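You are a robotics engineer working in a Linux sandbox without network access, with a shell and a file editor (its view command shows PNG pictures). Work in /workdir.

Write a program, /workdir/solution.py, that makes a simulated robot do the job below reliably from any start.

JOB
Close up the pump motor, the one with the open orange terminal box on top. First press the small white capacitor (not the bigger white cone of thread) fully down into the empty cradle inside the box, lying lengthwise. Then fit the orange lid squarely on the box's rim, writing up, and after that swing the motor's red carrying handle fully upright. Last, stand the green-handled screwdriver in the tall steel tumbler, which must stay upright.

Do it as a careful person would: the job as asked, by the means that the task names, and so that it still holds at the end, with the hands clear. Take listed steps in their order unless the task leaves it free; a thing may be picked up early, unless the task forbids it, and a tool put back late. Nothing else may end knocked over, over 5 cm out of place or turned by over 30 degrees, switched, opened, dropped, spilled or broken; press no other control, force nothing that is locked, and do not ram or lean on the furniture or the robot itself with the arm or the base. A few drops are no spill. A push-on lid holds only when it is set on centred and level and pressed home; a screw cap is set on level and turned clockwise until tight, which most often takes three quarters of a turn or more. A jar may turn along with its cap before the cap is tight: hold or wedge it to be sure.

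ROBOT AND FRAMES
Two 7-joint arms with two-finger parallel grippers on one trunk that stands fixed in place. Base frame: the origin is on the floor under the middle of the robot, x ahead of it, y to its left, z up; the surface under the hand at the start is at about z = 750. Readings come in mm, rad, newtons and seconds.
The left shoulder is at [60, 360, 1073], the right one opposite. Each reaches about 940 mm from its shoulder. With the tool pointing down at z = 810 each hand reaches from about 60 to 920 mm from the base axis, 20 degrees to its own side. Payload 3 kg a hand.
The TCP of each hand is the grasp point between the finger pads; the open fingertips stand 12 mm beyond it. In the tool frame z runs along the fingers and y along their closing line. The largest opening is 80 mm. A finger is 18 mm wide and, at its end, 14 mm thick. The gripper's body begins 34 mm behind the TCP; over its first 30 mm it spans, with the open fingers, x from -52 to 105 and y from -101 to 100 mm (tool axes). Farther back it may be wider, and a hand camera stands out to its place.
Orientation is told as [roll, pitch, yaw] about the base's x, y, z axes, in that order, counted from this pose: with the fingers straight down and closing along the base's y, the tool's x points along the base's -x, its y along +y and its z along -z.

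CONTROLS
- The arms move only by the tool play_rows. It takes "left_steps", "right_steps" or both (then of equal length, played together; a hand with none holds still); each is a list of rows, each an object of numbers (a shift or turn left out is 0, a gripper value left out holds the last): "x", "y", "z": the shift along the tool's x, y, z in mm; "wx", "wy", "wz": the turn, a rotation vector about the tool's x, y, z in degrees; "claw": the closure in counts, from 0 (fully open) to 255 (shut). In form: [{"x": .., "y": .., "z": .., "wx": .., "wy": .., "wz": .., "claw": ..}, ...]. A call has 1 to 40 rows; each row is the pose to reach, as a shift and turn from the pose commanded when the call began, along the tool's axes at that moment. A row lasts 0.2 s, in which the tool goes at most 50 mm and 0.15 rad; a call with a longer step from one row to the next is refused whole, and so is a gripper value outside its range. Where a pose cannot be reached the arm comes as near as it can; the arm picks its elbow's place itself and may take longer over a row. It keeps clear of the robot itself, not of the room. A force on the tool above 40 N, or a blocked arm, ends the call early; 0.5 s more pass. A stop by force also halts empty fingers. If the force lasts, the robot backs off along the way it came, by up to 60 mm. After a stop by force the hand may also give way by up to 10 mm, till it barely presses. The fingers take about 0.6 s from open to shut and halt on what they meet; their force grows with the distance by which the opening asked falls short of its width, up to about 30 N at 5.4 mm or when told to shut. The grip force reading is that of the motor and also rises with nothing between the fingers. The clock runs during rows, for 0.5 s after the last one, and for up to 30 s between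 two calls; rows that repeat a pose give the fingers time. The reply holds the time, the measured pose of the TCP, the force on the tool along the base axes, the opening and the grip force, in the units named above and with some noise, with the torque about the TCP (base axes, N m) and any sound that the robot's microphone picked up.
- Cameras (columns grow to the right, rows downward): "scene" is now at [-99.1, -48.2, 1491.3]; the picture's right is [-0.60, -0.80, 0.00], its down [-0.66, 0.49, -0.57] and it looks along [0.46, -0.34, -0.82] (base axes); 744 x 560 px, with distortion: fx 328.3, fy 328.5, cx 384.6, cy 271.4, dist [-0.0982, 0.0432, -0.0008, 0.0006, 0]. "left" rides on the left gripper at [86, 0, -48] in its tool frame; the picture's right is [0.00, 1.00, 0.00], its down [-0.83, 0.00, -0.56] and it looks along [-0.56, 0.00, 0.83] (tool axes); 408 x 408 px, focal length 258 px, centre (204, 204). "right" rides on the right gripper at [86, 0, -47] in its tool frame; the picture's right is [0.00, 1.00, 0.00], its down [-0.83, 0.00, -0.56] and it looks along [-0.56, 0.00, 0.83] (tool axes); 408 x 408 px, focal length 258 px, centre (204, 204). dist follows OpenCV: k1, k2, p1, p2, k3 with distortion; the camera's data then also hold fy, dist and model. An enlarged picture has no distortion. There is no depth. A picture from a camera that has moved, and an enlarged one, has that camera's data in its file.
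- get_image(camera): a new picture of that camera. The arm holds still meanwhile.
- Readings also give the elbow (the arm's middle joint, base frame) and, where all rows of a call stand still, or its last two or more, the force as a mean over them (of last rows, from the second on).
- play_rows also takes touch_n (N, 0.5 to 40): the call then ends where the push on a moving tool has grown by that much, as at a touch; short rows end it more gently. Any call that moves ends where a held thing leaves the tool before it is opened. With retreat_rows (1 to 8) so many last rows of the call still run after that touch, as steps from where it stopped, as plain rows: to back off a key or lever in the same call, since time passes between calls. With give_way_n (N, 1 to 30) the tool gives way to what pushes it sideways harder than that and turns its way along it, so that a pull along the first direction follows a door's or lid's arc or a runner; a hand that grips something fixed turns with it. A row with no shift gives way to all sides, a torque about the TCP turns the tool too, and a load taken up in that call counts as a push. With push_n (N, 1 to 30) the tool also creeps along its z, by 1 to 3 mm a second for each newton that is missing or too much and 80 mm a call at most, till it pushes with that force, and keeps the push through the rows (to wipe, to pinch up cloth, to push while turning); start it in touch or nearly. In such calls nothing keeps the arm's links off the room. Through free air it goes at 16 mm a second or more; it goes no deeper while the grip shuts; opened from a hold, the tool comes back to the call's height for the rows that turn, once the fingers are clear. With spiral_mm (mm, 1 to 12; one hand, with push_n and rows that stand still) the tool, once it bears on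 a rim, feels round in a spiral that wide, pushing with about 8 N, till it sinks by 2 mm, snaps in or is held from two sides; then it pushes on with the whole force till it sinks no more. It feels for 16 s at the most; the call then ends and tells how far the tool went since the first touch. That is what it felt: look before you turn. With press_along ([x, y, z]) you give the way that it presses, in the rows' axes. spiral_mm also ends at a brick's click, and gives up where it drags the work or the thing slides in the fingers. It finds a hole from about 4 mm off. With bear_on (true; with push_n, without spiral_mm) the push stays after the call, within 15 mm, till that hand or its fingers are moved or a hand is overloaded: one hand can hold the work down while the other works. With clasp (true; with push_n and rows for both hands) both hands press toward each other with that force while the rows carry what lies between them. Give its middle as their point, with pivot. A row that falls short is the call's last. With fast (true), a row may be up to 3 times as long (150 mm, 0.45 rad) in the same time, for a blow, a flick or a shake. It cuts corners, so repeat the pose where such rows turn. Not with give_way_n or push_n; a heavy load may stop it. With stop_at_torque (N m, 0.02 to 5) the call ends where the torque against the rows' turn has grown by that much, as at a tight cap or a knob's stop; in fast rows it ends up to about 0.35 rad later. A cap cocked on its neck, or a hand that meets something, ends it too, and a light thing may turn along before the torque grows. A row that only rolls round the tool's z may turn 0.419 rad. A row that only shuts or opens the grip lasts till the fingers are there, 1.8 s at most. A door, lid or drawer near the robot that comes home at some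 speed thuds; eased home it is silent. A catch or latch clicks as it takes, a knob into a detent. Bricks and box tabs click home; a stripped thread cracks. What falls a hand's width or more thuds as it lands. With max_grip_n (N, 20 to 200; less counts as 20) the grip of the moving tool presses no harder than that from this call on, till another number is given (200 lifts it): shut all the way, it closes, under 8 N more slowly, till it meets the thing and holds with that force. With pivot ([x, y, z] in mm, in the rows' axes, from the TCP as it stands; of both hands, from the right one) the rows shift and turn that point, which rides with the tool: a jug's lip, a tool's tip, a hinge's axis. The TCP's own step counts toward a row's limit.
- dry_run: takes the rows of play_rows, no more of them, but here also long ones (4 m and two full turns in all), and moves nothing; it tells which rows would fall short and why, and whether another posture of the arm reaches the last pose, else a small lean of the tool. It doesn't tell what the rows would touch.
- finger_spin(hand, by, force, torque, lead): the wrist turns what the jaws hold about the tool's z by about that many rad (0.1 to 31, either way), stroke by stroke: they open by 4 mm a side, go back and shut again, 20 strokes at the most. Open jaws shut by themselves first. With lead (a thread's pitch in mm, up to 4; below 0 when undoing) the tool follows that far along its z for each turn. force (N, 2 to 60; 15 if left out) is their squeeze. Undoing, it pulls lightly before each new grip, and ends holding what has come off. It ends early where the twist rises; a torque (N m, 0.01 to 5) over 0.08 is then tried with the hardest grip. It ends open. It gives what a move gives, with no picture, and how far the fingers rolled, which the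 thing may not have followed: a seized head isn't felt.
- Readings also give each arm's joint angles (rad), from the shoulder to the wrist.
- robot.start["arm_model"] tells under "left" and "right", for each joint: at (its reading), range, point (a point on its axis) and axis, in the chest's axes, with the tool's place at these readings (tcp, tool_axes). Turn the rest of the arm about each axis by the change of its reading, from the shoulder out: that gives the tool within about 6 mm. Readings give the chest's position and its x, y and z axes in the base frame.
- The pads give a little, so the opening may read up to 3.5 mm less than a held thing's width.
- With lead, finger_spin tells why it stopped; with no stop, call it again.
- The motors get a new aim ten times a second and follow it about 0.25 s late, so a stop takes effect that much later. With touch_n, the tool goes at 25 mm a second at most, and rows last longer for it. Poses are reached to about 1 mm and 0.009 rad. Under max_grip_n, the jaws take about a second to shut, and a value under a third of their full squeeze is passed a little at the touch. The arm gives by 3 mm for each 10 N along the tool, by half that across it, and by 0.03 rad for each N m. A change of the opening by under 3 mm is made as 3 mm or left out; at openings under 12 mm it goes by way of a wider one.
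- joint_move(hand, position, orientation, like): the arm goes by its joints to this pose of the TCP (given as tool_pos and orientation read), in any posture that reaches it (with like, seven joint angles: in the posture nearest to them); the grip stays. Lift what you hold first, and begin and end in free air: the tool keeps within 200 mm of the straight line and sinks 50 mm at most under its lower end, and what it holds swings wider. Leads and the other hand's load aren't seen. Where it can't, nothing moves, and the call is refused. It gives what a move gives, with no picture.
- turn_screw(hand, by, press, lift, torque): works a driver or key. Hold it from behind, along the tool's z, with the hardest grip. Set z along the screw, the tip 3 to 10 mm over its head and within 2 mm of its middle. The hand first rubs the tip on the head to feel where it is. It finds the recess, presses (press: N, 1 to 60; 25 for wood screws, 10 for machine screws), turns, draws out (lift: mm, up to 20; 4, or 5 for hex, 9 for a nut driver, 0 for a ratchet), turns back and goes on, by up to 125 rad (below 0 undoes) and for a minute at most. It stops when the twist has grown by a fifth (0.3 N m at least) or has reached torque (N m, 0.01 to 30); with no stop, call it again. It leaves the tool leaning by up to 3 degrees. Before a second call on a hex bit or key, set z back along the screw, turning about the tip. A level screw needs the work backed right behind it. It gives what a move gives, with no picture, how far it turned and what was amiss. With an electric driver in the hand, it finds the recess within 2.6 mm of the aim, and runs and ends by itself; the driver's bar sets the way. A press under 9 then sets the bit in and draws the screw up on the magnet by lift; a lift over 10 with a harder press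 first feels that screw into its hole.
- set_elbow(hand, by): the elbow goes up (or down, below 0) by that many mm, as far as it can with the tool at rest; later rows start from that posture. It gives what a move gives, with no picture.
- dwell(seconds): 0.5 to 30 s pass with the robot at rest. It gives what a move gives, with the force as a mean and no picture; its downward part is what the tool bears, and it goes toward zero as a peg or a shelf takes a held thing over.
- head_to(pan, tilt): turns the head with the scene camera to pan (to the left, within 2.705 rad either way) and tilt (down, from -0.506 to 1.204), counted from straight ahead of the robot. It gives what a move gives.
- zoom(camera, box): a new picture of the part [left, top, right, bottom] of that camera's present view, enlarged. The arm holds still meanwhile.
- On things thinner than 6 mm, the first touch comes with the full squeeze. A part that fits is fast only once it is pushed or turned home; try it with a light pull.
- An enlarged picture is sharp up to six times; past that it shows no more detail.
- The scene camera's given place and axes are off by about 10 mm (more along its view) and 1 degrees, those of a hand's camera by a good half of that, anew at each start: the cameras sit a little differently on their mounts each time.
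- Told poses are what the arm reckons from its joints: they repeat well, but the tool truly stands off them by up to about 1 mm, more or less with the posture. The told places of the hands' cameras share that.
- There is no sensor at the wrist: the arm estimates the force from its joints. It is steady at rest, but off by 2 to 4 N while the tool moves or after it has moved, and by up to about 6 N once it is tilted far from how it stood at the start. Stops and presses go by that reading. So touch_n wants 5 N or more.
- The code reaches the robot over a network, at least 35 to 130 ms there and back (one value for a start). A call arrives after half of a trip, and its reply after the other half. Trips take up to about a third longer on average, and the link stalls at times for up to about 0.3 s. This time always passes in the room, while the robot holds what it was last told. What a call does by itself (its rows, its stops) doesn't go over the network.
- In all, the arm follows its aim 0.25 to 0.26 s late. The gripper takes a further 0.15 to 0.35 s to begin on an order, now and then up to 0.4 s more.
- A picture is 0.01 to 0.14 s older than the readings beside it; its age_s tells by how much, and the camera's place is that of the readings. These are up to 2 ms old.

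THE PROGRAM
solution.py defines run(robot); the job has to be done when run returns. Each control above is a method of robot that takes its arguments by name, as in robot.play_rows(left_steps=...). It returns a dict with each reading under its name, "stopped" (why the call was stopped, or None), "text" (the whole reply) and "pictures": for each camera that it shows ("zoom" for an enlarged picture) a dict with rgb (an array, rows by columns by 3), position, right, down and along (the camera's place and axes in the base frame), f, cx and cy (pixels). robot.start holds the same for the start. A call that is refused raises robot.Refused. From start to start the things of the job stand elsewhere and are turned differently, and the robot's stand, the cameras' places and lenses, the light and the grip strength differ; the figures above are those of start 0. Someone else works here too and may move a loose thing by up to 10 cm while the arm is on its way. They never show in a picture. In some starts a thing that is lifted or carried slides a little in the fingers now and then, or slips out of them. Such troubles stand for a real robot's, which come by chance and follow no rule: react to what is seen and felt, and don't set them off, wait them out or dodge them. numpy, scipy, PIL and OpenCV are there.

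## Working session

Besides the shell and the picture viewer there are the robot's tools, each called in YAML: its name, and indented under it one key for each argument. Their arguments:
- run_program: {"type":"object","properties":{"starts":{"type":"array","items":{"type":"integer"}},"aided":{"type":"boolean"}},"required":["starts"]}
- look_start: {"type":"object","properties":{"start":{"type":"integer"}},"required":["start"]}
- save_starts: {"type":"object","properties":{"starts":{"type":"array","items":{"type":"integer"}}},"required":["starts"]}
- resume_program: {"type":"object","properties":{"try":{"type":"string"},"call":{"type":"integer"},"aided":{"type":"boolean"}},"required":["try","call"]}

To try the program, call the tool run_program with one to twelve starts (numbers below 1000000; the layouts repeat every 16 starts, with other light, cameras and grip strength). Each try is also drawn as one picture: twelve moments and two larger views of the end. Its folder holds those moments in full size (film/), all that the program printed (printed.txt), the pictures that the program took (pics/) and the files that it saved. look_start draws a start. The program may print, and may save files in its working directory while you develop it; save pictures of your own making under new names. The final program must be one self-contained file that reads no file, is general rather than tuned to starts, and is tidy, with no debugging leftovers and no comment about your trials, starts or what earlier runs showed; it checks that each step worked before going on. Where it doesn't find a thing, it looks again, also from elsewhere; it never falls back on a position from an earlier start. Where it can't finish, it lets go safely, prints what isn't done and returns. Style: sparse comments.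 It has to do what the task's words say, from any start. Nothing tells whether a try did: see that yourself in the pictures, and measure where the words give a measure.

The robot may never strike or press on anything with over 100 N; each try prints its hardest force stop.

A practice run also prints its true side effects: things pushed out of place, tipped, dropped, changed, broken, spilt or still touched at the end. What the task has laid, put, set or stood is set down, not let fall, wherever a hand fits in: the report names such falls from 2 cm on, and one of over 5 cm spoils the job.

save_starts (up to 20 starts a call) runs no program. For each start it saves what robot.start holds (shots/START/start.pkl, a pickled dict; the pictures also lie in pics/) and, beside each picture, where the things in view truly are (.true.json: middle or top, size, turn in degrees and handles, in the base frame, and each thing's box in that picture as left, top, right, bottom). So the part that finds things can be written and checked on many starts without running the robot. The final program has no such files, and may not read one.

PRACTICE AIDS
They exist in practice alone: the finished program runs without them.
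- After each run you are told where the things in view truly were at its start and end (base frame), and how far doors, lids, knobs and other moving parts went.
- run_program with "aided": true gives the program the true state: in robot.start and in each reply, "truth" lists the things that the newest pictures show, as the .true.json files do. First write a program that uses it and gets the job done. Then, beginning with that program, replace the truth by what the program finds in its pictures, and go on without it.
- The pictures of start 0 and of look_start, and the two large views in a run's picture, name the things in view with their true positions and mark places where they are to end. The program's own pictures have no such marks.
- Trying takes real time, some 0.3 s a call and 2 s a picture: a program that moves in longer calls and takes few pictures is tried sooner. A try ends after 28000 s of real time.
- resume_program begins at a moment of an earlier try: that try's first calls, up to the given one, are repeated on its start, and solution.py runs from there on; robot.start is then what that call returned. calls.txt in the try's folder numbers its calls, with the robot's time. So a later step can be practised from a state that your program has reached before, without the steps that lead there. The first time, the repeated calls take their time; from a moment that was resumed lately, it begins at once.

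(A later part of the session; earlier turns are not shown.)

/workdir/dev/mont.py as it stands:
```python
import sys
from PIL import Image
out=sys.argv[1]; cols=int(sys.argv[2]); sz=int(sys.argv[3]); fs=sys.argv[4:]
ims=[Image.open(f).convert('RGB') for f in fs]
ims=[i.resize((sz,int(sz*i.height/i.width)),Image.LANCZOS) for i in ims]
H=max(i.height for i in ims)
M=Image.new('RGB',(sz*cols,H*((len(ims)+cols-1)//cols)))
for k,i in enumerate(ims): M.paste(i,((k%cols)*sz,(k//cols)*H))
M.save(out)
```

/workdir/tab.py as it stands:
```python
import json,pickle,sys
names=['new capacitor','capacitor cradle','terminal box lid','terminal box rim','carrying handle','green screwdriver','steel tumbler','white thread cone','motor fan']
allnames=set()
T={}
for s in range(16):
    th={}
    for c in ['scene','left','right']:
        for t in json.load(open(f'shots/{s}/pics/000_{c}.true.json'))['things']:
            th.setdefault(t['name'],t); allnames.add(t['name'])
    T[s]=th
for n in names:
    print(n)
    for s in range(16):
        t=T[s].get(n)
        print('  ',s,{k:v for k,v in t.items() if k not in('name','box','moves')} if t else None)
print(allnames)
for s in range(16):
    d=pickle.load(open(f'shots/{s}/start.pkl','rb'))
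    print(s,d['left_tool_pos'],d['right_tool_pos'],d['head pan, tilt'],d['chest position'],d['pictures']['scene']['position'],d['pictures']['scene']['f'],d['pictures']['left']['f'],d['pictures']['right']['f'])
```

View /workdir/start0/pics/000_scene.png

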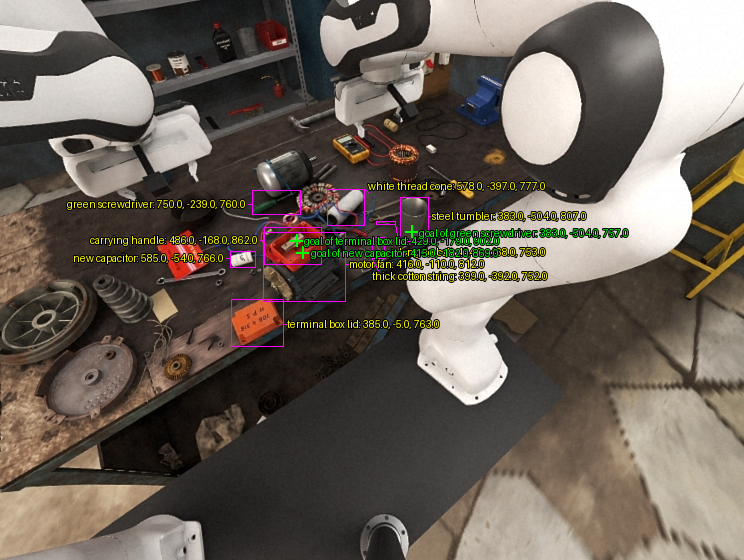

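```bash
cd /workdir; python tab.py; ls runs/010_start12 runs/006_start10 runs/005_start0 runs/004_start0 runs/002_start0
```

```text
new capacitor
   0 {'centre': [585.0, -54.0, 766.0], 'size': [64.0, 31.0, 31.0], 'yaw': -105.0, 'tilt': 0, 'foot_top_z': [750.0, 781.0]}
   1 {'centre': [616.0, 421.0, 766.0], 'size': [64.0, 31.0, 31.0], 'yaw': -144.0, 'tilt': 0, 'foot_top_z': [750.0, 781.0]}
   2 {'centre': [700.0, 168.0, 766.0], 'size': [64.0, 31.0, 31.0], 'yaw': -90.0, 'tilt': 0, 'foot_top_z': [750.0, 781.0]}
   3 {'centre': [568.0, 174.0, 766.0], 'size': [64.0, 31.0, 31.0], 'yaw': 21.0, 'tilt': 0, 'foot_top_z': [750.0, 781.0]}
   4 {'centre': [600.0, -32.0, 766.0], 'size': [64.0, 31.0, 31.0], 'yaw': -90.0, 'tilt': 0, 'foot_top_z': [750.0, 781.0]}
   5 {'centre': [700.0, 268.0, 766.0], 'size': [64.0, 31.0, 31.0], 'yaw': -90.0, 'tilt': 0, 'foot_top_z': [750.0, 781.0]}
   6 {'centre': [700.0, 268.0, 766.0], 'size': [64.0, 31.0, 31.0], 'yaw': -90.0, 'tilt': 0, 'foot_top_z': [750.0, 781.0]}
   7 {'centre': [608.0, -53.0, 766.0], 'size': [64.0, 31.0, 31.0], 'yaw': 87.0, 'tilt': 81, 'foot_top_z': [748.0, 784.0]}
   8 {'centre': [700.0, 68.0, 766.0], 'size': [64.0, 31.0, 31.0], 'yaw': -90.0, 'tilt': 0, 'foot_top_z': [750.0, 781.0]}
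   9 {'centre': [700.0, 268.0, 766.0], 'size': [64.0, 31.0, 31.0], 'yaw': -90.0, 'tilt': 0, 'foot_top_z': [750.0, 781.0]}
   10 {'centre': [650.0, 18.0, 766.0], 'size': [64.0, 31.0, 31.0], 'yaw': -90.0, 'tilt': 0, 'foot_top_z': [750.0, 781.0]}
   11 {'centre': [750.0, 18.0, 766.0], 'size': [64.0, 31.0, 31.0], 'yaw': -90.0, 'tilt': 0, 'foot_top_z': [750.0, 781.0]}
   12 {'centre': [650.0, 18.0, 766.0], 'size': [64.0, 31.0, 31.0], 'yaw': -90.0, 'tilt': 0, 'foot_top_z': [750.0, 781.0]}
   13 {'centre': [481.0, 64.0, 766.0], 'size': [64.0, 31.0, 31.0], 'yaw': 1.0, 'tilt': 0, 'foot_top_z': [750.0, 781.0]}
   14 {'centre': [700.0, 168.0, 766.0], 'size': [64.0, 31.0, 31.0], 'yaw': -90.0, 'tilt': 0, 'foot_top_z': [750.0, 781.0]}
   15 {'centre': [650.0, 18.0, 766.0], 'size': [64.0, 31.0, 31.0], 'yaw': -90.0, 'tilt': 0, 'foot_top_z': [750.0, 781.0]}
capacitor cradle
   0 {'top': [415.0, -182.0, 869.0], 'size': [72.0, 34.0], 'yaw': -79.0}
   1 {'top': [515.0, 118.0, 869.0], 'size': [72.0, 34.0], 'yaw': -79.0}
   2 {'top': [515.0, 18.0, 869.0], 'size': [72.0, 34.0], 'yaw': -79.0}
   3 {'top': [465.0, -132.0, 869.0], 'size': [72.0, 34.0], 'yaw': -79.0}
   4 {'top': [415.0, -182.0, 869.0], 'size': [72.0, 34.0], 'yaw': -79.0}
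   5 {'top': [515.0, 118.0, 869.0], 'size': [72.0, 34.0], 'yaw': -79.0}
   6 {'top': [515.0, 118.0, 869.0], 'size': [72.0, 34.0], 'yaw': -79.0}
   7 {'top': [465.0, -182.0, 869.0], 'size': [72.0, 34.0], 'yaw': -79.0}
   8 {'top': [515.0, -82.0, 869.0], 'size': [72.0, 34.0], 'yaw': -79.0}
   9 {'top': [515.0, 118.0, 869.0], 'size': [72.0, 34.0], 'yaw': -79.0}
   10 {'top': [465.0, -132.0, 869.0], 'size': [72.0, 34.0], 'yaw': -79.0}
   11 {'top': [565.0, -132.0, 869.0], 'size': [72.0, 34.0], 'yaw': -79.0}
   12 {'top': [465.0, -132.0, 869.0], 'size': [72.0, 34.0], 'yaw': -79.0}
   13 {'top': [415.0, -182.0, 869.0], 'size': [72.0, 34.0], 'yaw': -79.0}
   14 {'top': [515.0, 18.0, 869.0], 'size': [72.0, 34.0], 'yaw': -79.0}
   15 {'top': [465.0, -132.0, 869.0], 'size': [72.0, 34.0], 'yaw': -79.0}
terminal box lid
   0 {'centre': [385.0, -5.0, 763.0], 'size': [110.0, 86.0, 27.0], 'yaw': -94.0, 'tilt': 0, 'foot_top_z': [750.0, 777.0]}
   1 {'centre': [510.0, 307.0, 763.0], 'size': [110.0, 86.0, 27.0], 'yaw': -33.0, 'tilt': 0, 'foot_top_z': [750.0, 777.0]}
   2 {'centre': [496.0, 191.0, 763.0], 'size': [110.0, 86.0, 27.0], 'yaw': -4.0, 'tilt': 0, 'foot_top_z': [750.0, 777.0]}
   3 {'centre': [482.0, 22.0, 763.0], 'size': [110.0, 86.0, 27.0], 'yaw': 3.0, 'tilt': 0, 'foot_top_z': [750.0, 777.0]}
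   4 {'centre': [428.0, 7.0, 763.0], 'size': [110.0, 86.0, 27.0], 'yaw': -91.0, 'tilt': 0, 'foot_top_z': [750.0, 777.0]}
   5 {'centre': [510.0, 295.0, 763.0], 'size': [110.0, 86.0, 27.0], 'yaw': 141.0, 'tilt': 0, 'foot_top_z': [750.0, 777.0]}
   6 {'centre': [537.0, 296.0, 763.0], 'size': [110.0, 86.0, 27.0], 'yaw': 49.0, 'tilt': 0, 'foot_top_z': [750.0, 777.0]}
   7 {'centre': [484.0, 4.0, 763.0], 'size': [110.0, 86.0, 27.0], 'yaw': -173.0, 'tilt': 0, 'foot_top_z': [750.0, 777.0]}
   8 {'centre': [502.0, 69.0, 763.0], 'size': [110.0, 86.0, 27.0], 'yaw': -176.0, 'tilt': 0, 'foot_top_z': [750.0, 777.0]}
   9 {'centre': [512.0, 309.0, 763.0], 'size': [110.0, 86.0, 27.0], 'yaw': -83.0, 'tilt': 0, 'foot_top_z': [750.0, 777.0]}
   10 {'centre': [485.0, 49.0, 763.0], 'size': [110.0, 86.0, 27.0], 'yaw': -92.0, 'tilt': 0, 'foot_top_z': [750.0, 777.0]}
   11 {'centre': [545.0, 28.0, 763.0], 'size': [110.0, 86.0, 27.0], 'yaw': 14.0, 'tilt': 0, 'foot_top_z': [750.0, 777.0]}
   12 {'centre': [500.0, 65.0, 763.0], 'size': [110.0, 86.0, 27.0], 'yaw': -90.0, 'tilt': 0, 'foot_top_z': [750.0, 777.0]}
   13 {'centre': [438.0, -16.0, 763.0], 'size': [110.0, 86.0, 27.0], 'yaw': 170.0, 'tilt': 0, 'foot_top_z': [750.0, 777.0]}
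   14 {'centre': [547.0, 198.0, 763.0], 'size': [110.0, 86.0, 27.0], 'yaw': 111.0, 'tilt': 0, 'foot_top_z': [750.0, 777.0]}
   15 {'centre': [467.0, 34.0, 763.0], 'size': [110.0, 86.0, 27.0], 'yaw': 94.0, 'tilt': 0, 'foot_top_z': [750.0, 777.0]}
terminal box rim
   0 {'top': [429.0, -179.0, 902.0], 'size': [112.0, 88.0], 'yaw': -79.0}
   1 {'top': [529.0, 121.0, 902.0], 'size': [112.0, 88.0], 'yaw': -79.0}
   2 {'top': [529.0, 21.0, 902.0], 'size': [112.0, 88.0], 'yaw': -79.0}
   3 {'top': [479.0, -129.0, 902.0], 'size': [112.0, 88.0], 'yaw': -79.0}
   4 {'top': [429.0, -179.0, 902.0], 'size': [112.0, 88.0], 'yaw': -79.0}
   5 {'top': [529.0, 121.0, 902.0], 'size': [112.0, 88.0], 'yaw': -79.0}
   6 {'top': [529.0, 121.0, 902.0], 'size': [112.0, 88.0], 'yaw': -79.0}
   7 {'top': [479.0, -179.0, 902.0], 'size': [112.0, 88.0], 'yaw': -79.0}
   8 {'top': [529.0, -79.0, 902.0], 'size': [112.0, 88.0], 'yaw': -79.0}
   9 {'top': [529.0, 121.0, 902.0], 'size': [112.0, 88.0], 'yaw': -79.0}
   10 {'top': [479.0, -129.0, 902.0], 'size': [112.0, 88.0], 'yaw': -79.0}
   11 {'top': [579.0, -129.0, 902.0], 'size': [112.0, 88.0], 'yaw': -79.0}
   12 {'top': [479.0, -129.0, 902.0], 'size': [112.0, 88.0], 'yaw': -79.0}
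   13 {'top': [429.0, -179.0, 902.0], 'size': [112.0, 88.0], 'yaw': -79.0}
   14 {'top': [529.0, 21.0, 902.0], 'size': [112.0, 88.0], 'yaw': -79.0}
   15 {'top': [479.0, -129.0, 902.0], 'size': [112.0, 88.0], 'yaw': -79.0}
carrying handle
   0 {'centre': [486.0, -168.0, 862.0], 'handles': [[501.0, -165.0, 856.0]], 'axis': [0.19, -0.98, 0.0], 'pivot': [429.0, -179.0, 883.0], 'now': -110.0, 'shut_open': [-110.0, 0.0]}
   1 {'centre': [586.0, 132.0, 862.0], 'handles': [[601.0, 135.0, 856.0]], 'axis': [0.19, -0.98, 0.0], 'pivot': [529.0, 121.0, 883.0], 'now': -110.0, 'shut_open': [-110.0, 0.0]}
   2 {'centre': [586.0, 32.0, 862.0], 'handles': [[601.0, 35.0, 856.0]], 'axis': [0.19, -0.98, 0.0], 'pivot': [529.0, 21.0, 883.0], 'now': -110.0, 'shut_open': [-110.0, 0.0]}
   3 {'centre': [536.0, -118.0, 862.0], 'handles': [[551.0, -115.0, 856.0]], 'axis': [0.19, -0.98, 0.0], 'pivot': [479.0, -129.0, 883.0], 'now': -110.0, 'shut_open': [-110.0, 0.0]}
   4 {'centre': [486.0, -168.0, 862.0], 'handles': [[501.0, -165.0, 856.0]], 'axis': [0.19, -0.98, 0.0], 'pivot': [429.0, -179.0, 883.0], 'now': -110.0, 'shut_open': [-110.0, 0.0]}
   5 {'centre': [586.0, 132.0, 862.0], 'handles': [[601.0, 135.0, 856.0]], 'axis': [0.19, -0.98, 0.0], 'pivot': [529.0, 121.0, 883.0], 'now': -110.0, 'shut_open': [-110.0, 0.0]}
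   6 {'centre': [586.0, 132.0, 862.0], 'handles': [[601.0, 135.0, 856.0]], 'axis': [0.19, -0.98, 0.0], 'pivot': [529.0, 121.0, 883.0], 'now': -110.0, 'shut_open': [-110.0, 0.0]}
   7 {'centre': [536.0, -168.0, 862.0], 'handles': [[551.0, -165.0, 856.0]], 'axis': [0.19, -0.98, 0.0], 'pivot': [479.0, -179.0, 883.0], 'now': -110.0, 'shut_open': [-110.0, 0.0]}
   8 {'centre': [586.0, -68.0, 862.0], 'handles': [[601.0, -65.0, 856.0]], 'axis': [0.19, -0.98, 0.0], 'pivot': [529.0, -79.0, 883.0], 'now': -110.0, 'shut_open': [-110.0, 0.0]}
   9 {'centre': [586.0, 132.0, 862.0], 'handles': [[601.0, 135.0, 856.0]], 'axis': [0.19, -0.98, 0.0], 'pivot': [529.0, 121.0, 883.0], 'now': -110.0, 'shut_open': [-110.0, 0.0]}
   10 {'centre': [536.0, -118.0, 862.0], 'handles': [[551.0, -115.0, 856.0]], 'axis': [0.19, -0.98, 0.0], 'pivot': [479.0, -129.0, 883.0], 'now': -110.0, 'shut_open': [-110.0, 0.0]}
   11 {'centre': [636.0, -118.0, 862.0], 'handles': [[651.0, -115.0, 856.0]], 'axis': [0.19, -0.98, 0.0], 'pivot': [579.0, -129.0, 883.0], 'now': -110.0, 'shut_open': [-110.0, 0.0]}
   12 {'centre': [536.0, -118.0, 862.0], 'handles': [[551.0, -115.0, 856.0]], 'axis': [0.19, -0.98, 0.0], 'pivot': [479.0, -129.0, 883.0], 'now': -110.0, 'shut_open': [-110.0, 0.0]}
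   13 {'centre': [486.0, -168.0, 862.0], 'handles': [[501.0, -165.0, 856.0]], 'axis': [0.19, -0.98, 0.0], 'pivot': [429.0, -179.0, 883.0], 'now': -110.0, 'shut_open': [-110.0, 0.0]}
   14 {'centre': [586.0, 32.0, 862.0], 'handles': [[601.0, 35.0, 856.0]], 'axis': [0.19, -0.98, 0.0], 'pivot': [529.0, 21.0, 883.0], 'now': -110.0, 'shut_open': [-110.0, 0.0]}
   15 {'centre': [536.0, -118.0, 862.0], 'handles': [[551.0, -115.0, 856.0]], 'axis': [0.19, -0.98, 0.0], 'pivot': [479.0, -129.0, 883.0], 'now': -110.0, 'shut_open': [-110.0, 0.0]}
green screwdriver
   0 {'centre': [750.0, -239.0, 760.0], 'size': [168.0, 24.0, 21.0], 'yaw': -90.0, 'tilt': 0, 'foot_top_z': [750.0, 771.0], 'handles': [[750.0, -187.0, 760.0]]}
   1 {'centre': [850.0, 61.0, 760.0], 'size': [168.0, 24.0, 21.0], 'yaw': -90.0, 'tilt': 0, 'foot_top_z': [750.0, 771.0], 'handles': [[850.0, 113.0, 760.0]]}
   2 {'centre': [850.0, -39.0, 760.0], 'size': [168.0, 24.0, 21.0], 'yaw': -90.0, 'tilt': 0, 'foot_top_z': [750.0, 771.0], 'handles': [[850.0, 13.0, 760.0]]}
   3 {'centre': [800.0, -189.0, 760.0], 'size': [168.0, 24.0, 21.0], 'yaw': -90.0, 'tilt': 0, 'foot_top_z': [750.0, 771.0], 'handles': [[800.0, -137.0, 760.0]]}
   4 {'centre': [750.0, -239.0, 760.0], 'size': [168.0, 24.0, 21.0], 'yaw': -90.0, 'tilt': 0, 'foot_top_z': [750.0, 771.0], 'handles': [[750.0, -187.0, 760.0]]}
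   5 {'centre': [850.0, 61.0, 760.0], 'size': [168.0, 24.0, 21.0], 'yaw': -90.0, 'tilt': 0, 'foot_top_z': [750.0, 771.0], 'handles': [[850.0, 113.0, 760.0]]}
   6 {'centre': [850.0, 61.0, 760.0], 'size': [168.0, 24.0, 21.0], 'yaw': -90.0, 'tilt': 0, 'foot_top_z': [750.0, 771.0], 'handles': [[850.0, 113.0, 760.0]]}
   7 {'centre': [800.0, -239.0, 760.0], 'size': [168.0, 24.0, 21.0], 'yaw': -90.0, 'tilt': 0, 'foot_top_z': [750.0, 771.0], 'handles': [[800.0, -187.0, 760.0]]}
   8 {'centre': [850.0, -139.0, 760.0], 'size': [168.0, 24.0, 21.0], 'yaw': -90.0, 'tilt': 0, 'foot_top_z': [750.0, 771.0], 'handles': [[850.0, -87.0, 760.0]]}
   9 {'centre': [850.0, 61.0, 760.0], 'size': [168.0, 24.0, 21.0], 'yaw': -90.0, 'tilt': 0, 'foot_top_z': [750.0, 771.0], 'handles': [[850.0, 113.0, 760.0]]}
   10 {'centre': [800.0, -189.0, 760.0], 'size': [168.0, 24.0, 21.0], 'yaw': -90.0, 'tilt': 0, 'foot_top_z': [750.0, 771.0], 'handles': [[800.0, -137.0, 760.0]]}
   11 {'centre': [900.0, -189.0, 760.0], 'size': [168.0, 24.0, 21.0], 'yaw': -90.0, 'tilt': 0, 'foot_top_z': [750.0, 771.0], 'handles': [[900.0, -137.0, 760.0]]}
   12 {'centre': [800.0, -189.0, 760.0], 'size': [168.0, 24.0, 21.0], 'yaw': -90.0, 'tilt': 0, 'foot_top_z': [750.0, 771.0], 'handles': [[800.0, -137.0, 760.0]]}
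   13 {'centre': [750.0, -239.0, 760.0], 'size': [168.0, 24.0, 21.0], 'yaw': -90.0, 'tilt': 0, 'foot_top_z': [750.0, 771.0], 'handles': [[750.0, -187.0, 760.0]]}
   14 {'centre': [850.0, -39.0, 760.0], 'size': [168.0, 24.0, 21.0], 'yaw': -90.0, 'tilt': 0, 'foot_top_z': [750.0, 771.0], 'handles': [[850.0, 13.0, 760.0]]}
   15 {'centre': [800.0, -189.0, 760.0], 'size': [168.0, 24.0, 21.0], 'yaw': -90.0, 'tilt': 0, 'foot_top_z': [750.0, 771.0], 'handles': [[800.0, -137.0, 760.0]]}
steel tumbler
   0 {'centre': [383.0, -504.0, 807.0], 'size': [76.0, 74.0, 114.0], 'yaw': 90.0, 'tilt': 0, 'foot_top_z': [750.0, 864.0]}
   1 {'centre': [486.0, -243.0, 808.0], 'size': [76.0, 74.0, 114.0], 'yaw': 105.0, 'tilt': 2, 'foot_top_z': [749.0, 867.0]}
   2 {'centre': [511.0, -286.0, 807.0], 'size': [76.0, 74.0, 114.0], 'yaw': -90.0, 'tilt': 0, 'foot_top_z': [750.0, 864.0]}
   3 {'centre': [461.0, -436.0, 807.0], 'size': [76.0, 74.0, 114.0], 'yaw': -90.0, 'tilt': 0, 'foot_top_z': [750.0, 864.0]}
   4 {'centre': [411.0, -486.0, 807.0], 'size': [76.0, 74.0, 114.0], 'yaw': -90.0, 'tilt': 0, 'foot_top_z': [750.0, 864.0]}
   5 {'centre': [511.0, -186.0, 807.0], 'size': [76.0, 74.0, 114.0], 'yaw': -90.0, 'tilt': 0, 'foot_top_z': [750.0, 864.0]}
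   6 {'centre': [511.0, -186.0, 807.0], 'size': [76.0, 74.0, 114.0], 'yaw': -90.0, 'tilt': 0, 'foot_top_z': [750.0, 864.0]}
   7 {'centre': [439.0, -560.0, 808.0], 'size': [76.0, 74.0, 114.0], 'yaw': -169.0, 'tilt': 2, 'foot_top_z': [749.0, 867.0]}
   8 {'centre': [486.0, -416.0, 807.0], 'size': [76.0, 74.0, 114.0], 'yaw': -84.0, 'tilt': 0, 'foot_top_z': [750.0, 864.0]}
   9 {'centre': [511.0, -186.0, 807.0], 'size': [76.0, 74.0, 114.0], 'yaw': -90.0, 'tilt': 0, 'foot_top_z': [750.0, 864.0]}
   10 {'centre': [461.0, -436.0, 807.0], 'size': [76.0, 74.0, 114.0], 'yaw': -90.0, 'tilt': 0, 'foot_top_z': [750.0, 864.0]}
   11 {'centre': [535.0, -405.0, 807.0], 'size': [76.0, 74.0, 114.0], 'yaw': 10.0, 'tilt': 0, 'foot_top_z': [750.0, 864.0]}
   12 {'centre': [431.0, -395.0, 807.0], 'size': [76.0, 74.0, 114.0], 'yaw': 176.0, 'tilt': 0, 'foot_top_z': [750.0, 864.0]}
   13 {'centre': [411.0, -485.0, 807.0], 'size': [76.0, 74.0, 114.0], 'yaw': -90.0, 'tilt': 0, 'foot_top_z': [750.0, 864.0]}
   14 {'centre': [511.0, -286.0, 807.0], 'size': [76.0, 74.0, 114.0], 'yaw': -90.0, 'tilt': 0, 'foot_top_z': [750.0, 864.0]}
   15 {'centre': [461.0, -436.0, 807.0], 'size': [76.0, 74.0, 114.0], 'yaw': -90.0, 'tilt': 0, 'foot_top_z': [750.0, 864.0]}
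white thread cone
   0 {'centre': [578.0, -397.0, 777.0], 'size': [137.0, 54.0, 55.0], 'yaw': -69.0, 'tilt': 13, 'foot_top_z': [744.0, 810.0]}
   1 {'centre': [678.0, -97.0, 777.0], 'size': [137.0, 54.0, 55.0], 'yaw': -69.0, 'tilt': 13, 'foot_top_z': [744.0, 810.0]}
   2 {'centre': [678.0, -197.0, 777.0], 'size': [137.0, 54.0, 55.0], 'yaw': -69.0, 'tilt': 13, 'foot_top_z': [744.0, 810.0]}
   3 {'centre': [628.0, -347.0, 777.0], 'size': [137.0, 54.0, 55.0], 'yaw': -69.0, 'tilt': 13, 'foot_top_z': [744.0, 810.0]}
   4 None
   5 None
   6 {'centre': [678.0, -97.0, 777.0], 'size': [137.0, 54.0, 55.0], 'yaw': -69.0, 'tilt': 13, 'foot_top_z': [744.0, 810.0]}
   7 None
   8 {'centre': [678.0, -297.0, 777.0], 'size': [137.0, 54.0, 55.0], 'yaw': -69.0, 'tilt': 13, 'foot_top_z': [744.0, 810.0]}
   9 None
   10 {'centre': [628.0, -347.0, 777.0], 'size': [137.0, 54.0, 55.0], 'yaw': -69.0, 'tilt': 13, 'foot_top_z': [744.0, 810.0]}
   11 None
   12 {'centre': [628.0, -347.0, 777.0], 'size': [137.0, 54.0, 55.0], 'yaw': -69.0, 'tilt': 13, 'foot_top_z': [744.0, 810.0]}
   13 {'centre': [578.0, -397.0, 777.0], 'size': [137.0, 54.0, 55.0], 'yaw': -69.0, 'tilt': 13, 'foot_top_z': [744.0, 810.0]}
   14 None
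   15 {'centre': [628.0, -347.0, 777.0], 'size': [137.0, 54.0, 55.0], 'yaw': -69.0, 'tilt': 13, 'foot_top_z': [744.0, 810.0]}
motor fan
   0 {'centre': [416.0, -110.0, 812.0], 'handles': [[412.0, -93.0, 857.0]], 'axis': [0.19, -0.98, 0.0], 'pivot': [429.0, -179.0, 812.0], 'now': 0.0, 'shut_open': [0.0, 360.0]}
   1 None
   2 None
   3 None
   4 {'centre': [416.0, -110.0, 812.0], 'handles': [[412.0, -93.0, 857.0]], 'axis': [0.19, -0.98, 0.0], 'pivot': [429.0, -179.0, 812.0], 'now': 0.0, 'shut_open': [0.0, 360.0]}
   5 {'centre': [516.0, 190.0, 812.0], 'handles': [[512.0, 207.0, 857.0]], 'axis': [0.19, -0.98, 0.0], 'pivot': [529.0, 121.0, 812.0], 'now': 0.0, 'shut_open': [0.0, 360.0]}
   6 None
   7 {'centre': [466.0, -110.0, 812.0], 'handles': [[462.0, -93.0, 857.0]], 'axis': [0.19, -0.98, 0.0], 'pivot': [479.0, -179.0, 812.0], 'now': 0.0, 'shut_open': [0.0, 360.0]}
   8 {'centre': [516.0, -10.0, 812.0], 'handles': [[512.0, 7.0, 857.0]], 'axis': [0.19, -0.98, 0.0], 'pivot': [529.0, -79.0, 812.0], 'now': 0.0, 'shut_open': [0.0, 360.0]}
   9 {'centre': [516.0, 190.0, 812.0], 'handles': [[512.0, 207.0, 857.0]], 'axis': [0.19, -0.98, 0.0], 'pivot': [529.0, 121.0, 812.0], 'now': 0.0, 'shut_open': [0.0, 360.0]}
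   10 None
   11 None
   12 {'centre': [466.0, -60.0, 812.0], 'handles': [[462.0, -43.0, 857.0]], 'axis': [0.19, -0.98, 0.0], 'pivot': [479.0, -129.0, 812.0], 'now': 0.0, 'shut_open': [0.0, 360.0]}
   13 {'centre': [416.0, -110.0, 812.0], 'handles': [[412.0, -93.0, 857.0]], 'axis': [0.19, -0.98, 0.0], 'pivot': [429.0, -179.0, 812.0], 'now': 0.0, 'shut_open': [0.0, 360.0]}
   14 {'centre': [516.0, 90.0, 812.0], 'handles': [[512.0, 107.0, 857.0]], 'axis': [0.19, -0.98, 0.0], 'pivot': [529.0, 21.0, 812.0], 'now': 0.0, 'shut_open': [0.0, 360.0]}
   15 None
{'terminal box rim', 'red motor lead', '18 mm steel washer', 'carrying handle', 'casing bolt', 'new capacitor', 'pliers handle', 'thick cotton string', 'steel tumbler', 'long tie bolt', 'black motor cable', 'rusty casing bolt', 'shaft seal', 'pump motor', 'stepped coil former', 'combination spanner', 'white thread', 'insulating paper scrap', 'ceiling fan stator', 'red pliers', 'brass impeller', 'terminal box lid', 'capacitor cradle', 'lid screw', 'thin wire offcut', 'white thread cone', 'green screwdriver', 'ring spanner', '13 mm steel nut', 'motor fan', 'cotton string', 'rusty 12 mm nut', 'teal wire', 'rewound stator'}
0 [484.6, 3.9, 1125.6] [445.6, -438.2, 1103.2] [-0.637, 0.96] [-0.0, 0.0, 1073.1] [ -99.1  -48.2 1491.3] 328.3 258.3 258.3
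1 [425.7, 319.8, 1152.9] [530.2, -106.3, 1111.0] [0.099, 0.668] [-0.1, 0.0, 1072.9] [ -66.5    9.8 1517.4] 426.2 258.3 258.3
2 [618.1, 312.1, 1161.1] [662.5, -187.4, 1124.3] [0.033, 0.942] [-0.0, -0.1, 1073.1] [ -82.1    2.7 1492.6] 335.6 258.3 258.3
3 [501.5, 135.8, 1192.0] [504.3, -313.5, 1089.4] [-0.152, 0.97] [-0.0, 0.1, 1073.1] [ -85.   -12.1 1490.4] 336.8 258.3 258.3
4 [581.2, 41.4, 1193.8] [410.5, -413.5, 1186.7] [-0.332, 0.806] [-0.1, -0.1, 1072.9] [ -78.2  -29.5 1504.4] 365.5 258.3 258.3
5 [540.8, 401.9, 1089.8] [597.1, -68.4, 1167.6] [0.342, 0.88] [-0.1, -0.1, 1073.1] [ -82.7   28.9 1497.9] 307.9 258.3 258.3
6 [586.1, 375.6, 1182.5] [675.0, -169.8, 1098.1] [0.293, 0.946] [-0.0, 0.1, 1072.9] [ -85.7   23.7 1492.3] 329.4 258.3 258.3
7 [584.0, 99.3, 1128.4] [419.7, -373.6, 1196.6] [-0.244, 0.874] [-0.1, -0.1, 1072.9] [ -79.9  -20.9 1498.5] 398.1 258.3 258.3
8 [538.5, 138.9, 1124.7] [580.3, -335.1, 1139.0] [-0.119, 0.775] [-0.1, -0.2, 1072.9] [ -72.1  -10.9 1507.4] 349.9 258.3 258.3
9 [484.3, 272.4, 1134.6] [519.4, -71.1, 1183.2] [0.065, 0.716] [-0.0, -0.1, 1072.9] [ -68.5    6.2 1512.9] 352.6 258.3 258.3
10 [648.2, 96.0, 1190.2] [556.7, -414.8, 1093.4] [-0.353, 0.719] [-0.0, 0.1, 1072.9] [ -74.3  -33.  1512.6] 424.5 258.3 258.3
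11 [333.9, 37.0, 1153.4] [546.8, -313.1, 1154.4] [-0.476, 0.881] [-0.1, 0.0, 1073.1] [ -87.5  -39.6 1497.8] 392.3 258.3 258.3
12 [520.2, 138.8, 1144.5] [519.5, -399.7, 1151.4] [-0.058, 0.915] [-0.1, 0.1, 1073.1] [ -80.1   -4.9 1495.1] 318.0 258.3 258.3
13 [405.0, 65.5, 1102.8] [525.5, -460.1, 1106.2] [-0.572, 0.81] [-0.0, 0.1, 1073.2] [ -88.   -49.1 1504.1] 304.3 258.3 258.3
14 [546.4, 207.9, 1123.6] [626.9, -298.1, 1184.1] [-0.08, 0.789] [-0.2, -0.0, 1073.1] [ -72.5   -7.3 1506. ] 357.2 258.3 258.3
15 [333.1, 45.7, 1136.7] [512.8, -314.9, 1099.2] [-0.464, 0.899] [0.1, -0.1, 1072.9] [ -88.   -38.1 1496.4] 321.8 258.3 258.3
runs/002_start0:
a_box0.pkl
a_box0.png
a_box0z.pkl
a_box0z.png
a_box1.pkl
a_box1.png
a_box1z.pkl
a_box1z.png
a_box2.pkl
a_box2.png
a_box3.pkl
a_box3.png
a_cap.pkl
a_cap.png
a_lid.pkl
a_lid.png
a_s1.pkl
a_s1.png
a_s2.pkl
a_s2.png
a_sd.pkl
a_sd.png
calls.txt
film
film.png
pics
printed.txt
solution.py

runs/004_start0:
calls.txt
cap0.pkl
cap0.png
cap1.pkl
cap1.png
cap2.pkl
cap2.png
film
film.png
fing0.pkl
fing0.png
fing128.pkl
fing128.png
fing200.pkl
fing200.png
fing255.pkl
fing255.png
h0.pkl
h0.png
h1.pkl
h1.png
h2.pkl
h2.png
h3.pkl
h3.png
pics
printed.txt
s0.pkl
s0.png
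sd0.pkl
sd0.png
sd1.pkl
sd1.png
sd2.pkl
sd2.png
solution.py

runs/005_start0:
c0.pkl
c0.png
c1.pkl
c1.png
c2.pkl
c2.png
c3.pkl
c3.png
c4.pkl
c4.png
c5.pkl
c5.png
c6.pkl
c6.png
calls.txt
film
film.png
l0.pkl
l0.png
l1.pkl
l1.png
l2.pkl
l2.png
l2s.pkl
l2s.png
l3.pkl
l3.png
l4.pkl
l4.png
l4s.pkl
l4s.png
pics
printed.txt
solution.py

runs/006_start10:
cal0.pkl
cal0.png
cal1.pkl
cal1.png
cal2.pkl
cal2.png
cal3.pkl
cal3.png
cal4.pkl
cal4.png
cal5.pkl
cal5.png
calls.txt
calz0.pkl
calz0.png
calz1.pkl
calz1.png
calz2.pkl
calz2.png
calz3.pkl
calz3.png
calz4.pkl
calz4.png
calz5.pkl
calz5.png
film
film.png
lidtop.pkl
lidtop.png
lo-1.pkl
lo-1.png
lo-2.pkl
lo-2.png
lo0.pkl
lo0.png
lo1.pkl
lo1.png
lo2.pkl
lo2.png
pics
printed.txt
solution.py

runs/010_start12:
calls.txt
film
film.png
h0.pkl
h0.png
h1.pkl
h1.png
h2.pkl
h2.png
h3.pkl
h3.png
h4.pkl
h4.png
pics
printed.txt
solution.py
t0.pkl
t0.png
t1.pkl
t1.png
t2.pkl
t2.png
t3.pkl
t3.png
```

```bash
cd /workdir; python dev/mont.py pics/v.png 4 408 runs/002_start0/a_box0.png runs/002_start0/a_box0z.png runs/002_start0/a_box1z.png runs/002_start0/a_cap.png runs/002_start0/a_lid.png runs/002_start0/a_sd.png runs/004_start0/cap0.png runs/004_start0/cap1.png runs/004_start0/sd0.png runs/004_start0/sd1.png runs/004_start0/sd2.png runs/004_start0/fing200.png; python dev/mont.py pics/w.png 4 408 runs/005_start0/c?.png runs/010_start12/t?.png runs/010_start12/h[0-4].png
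```

```text
(no output)
```

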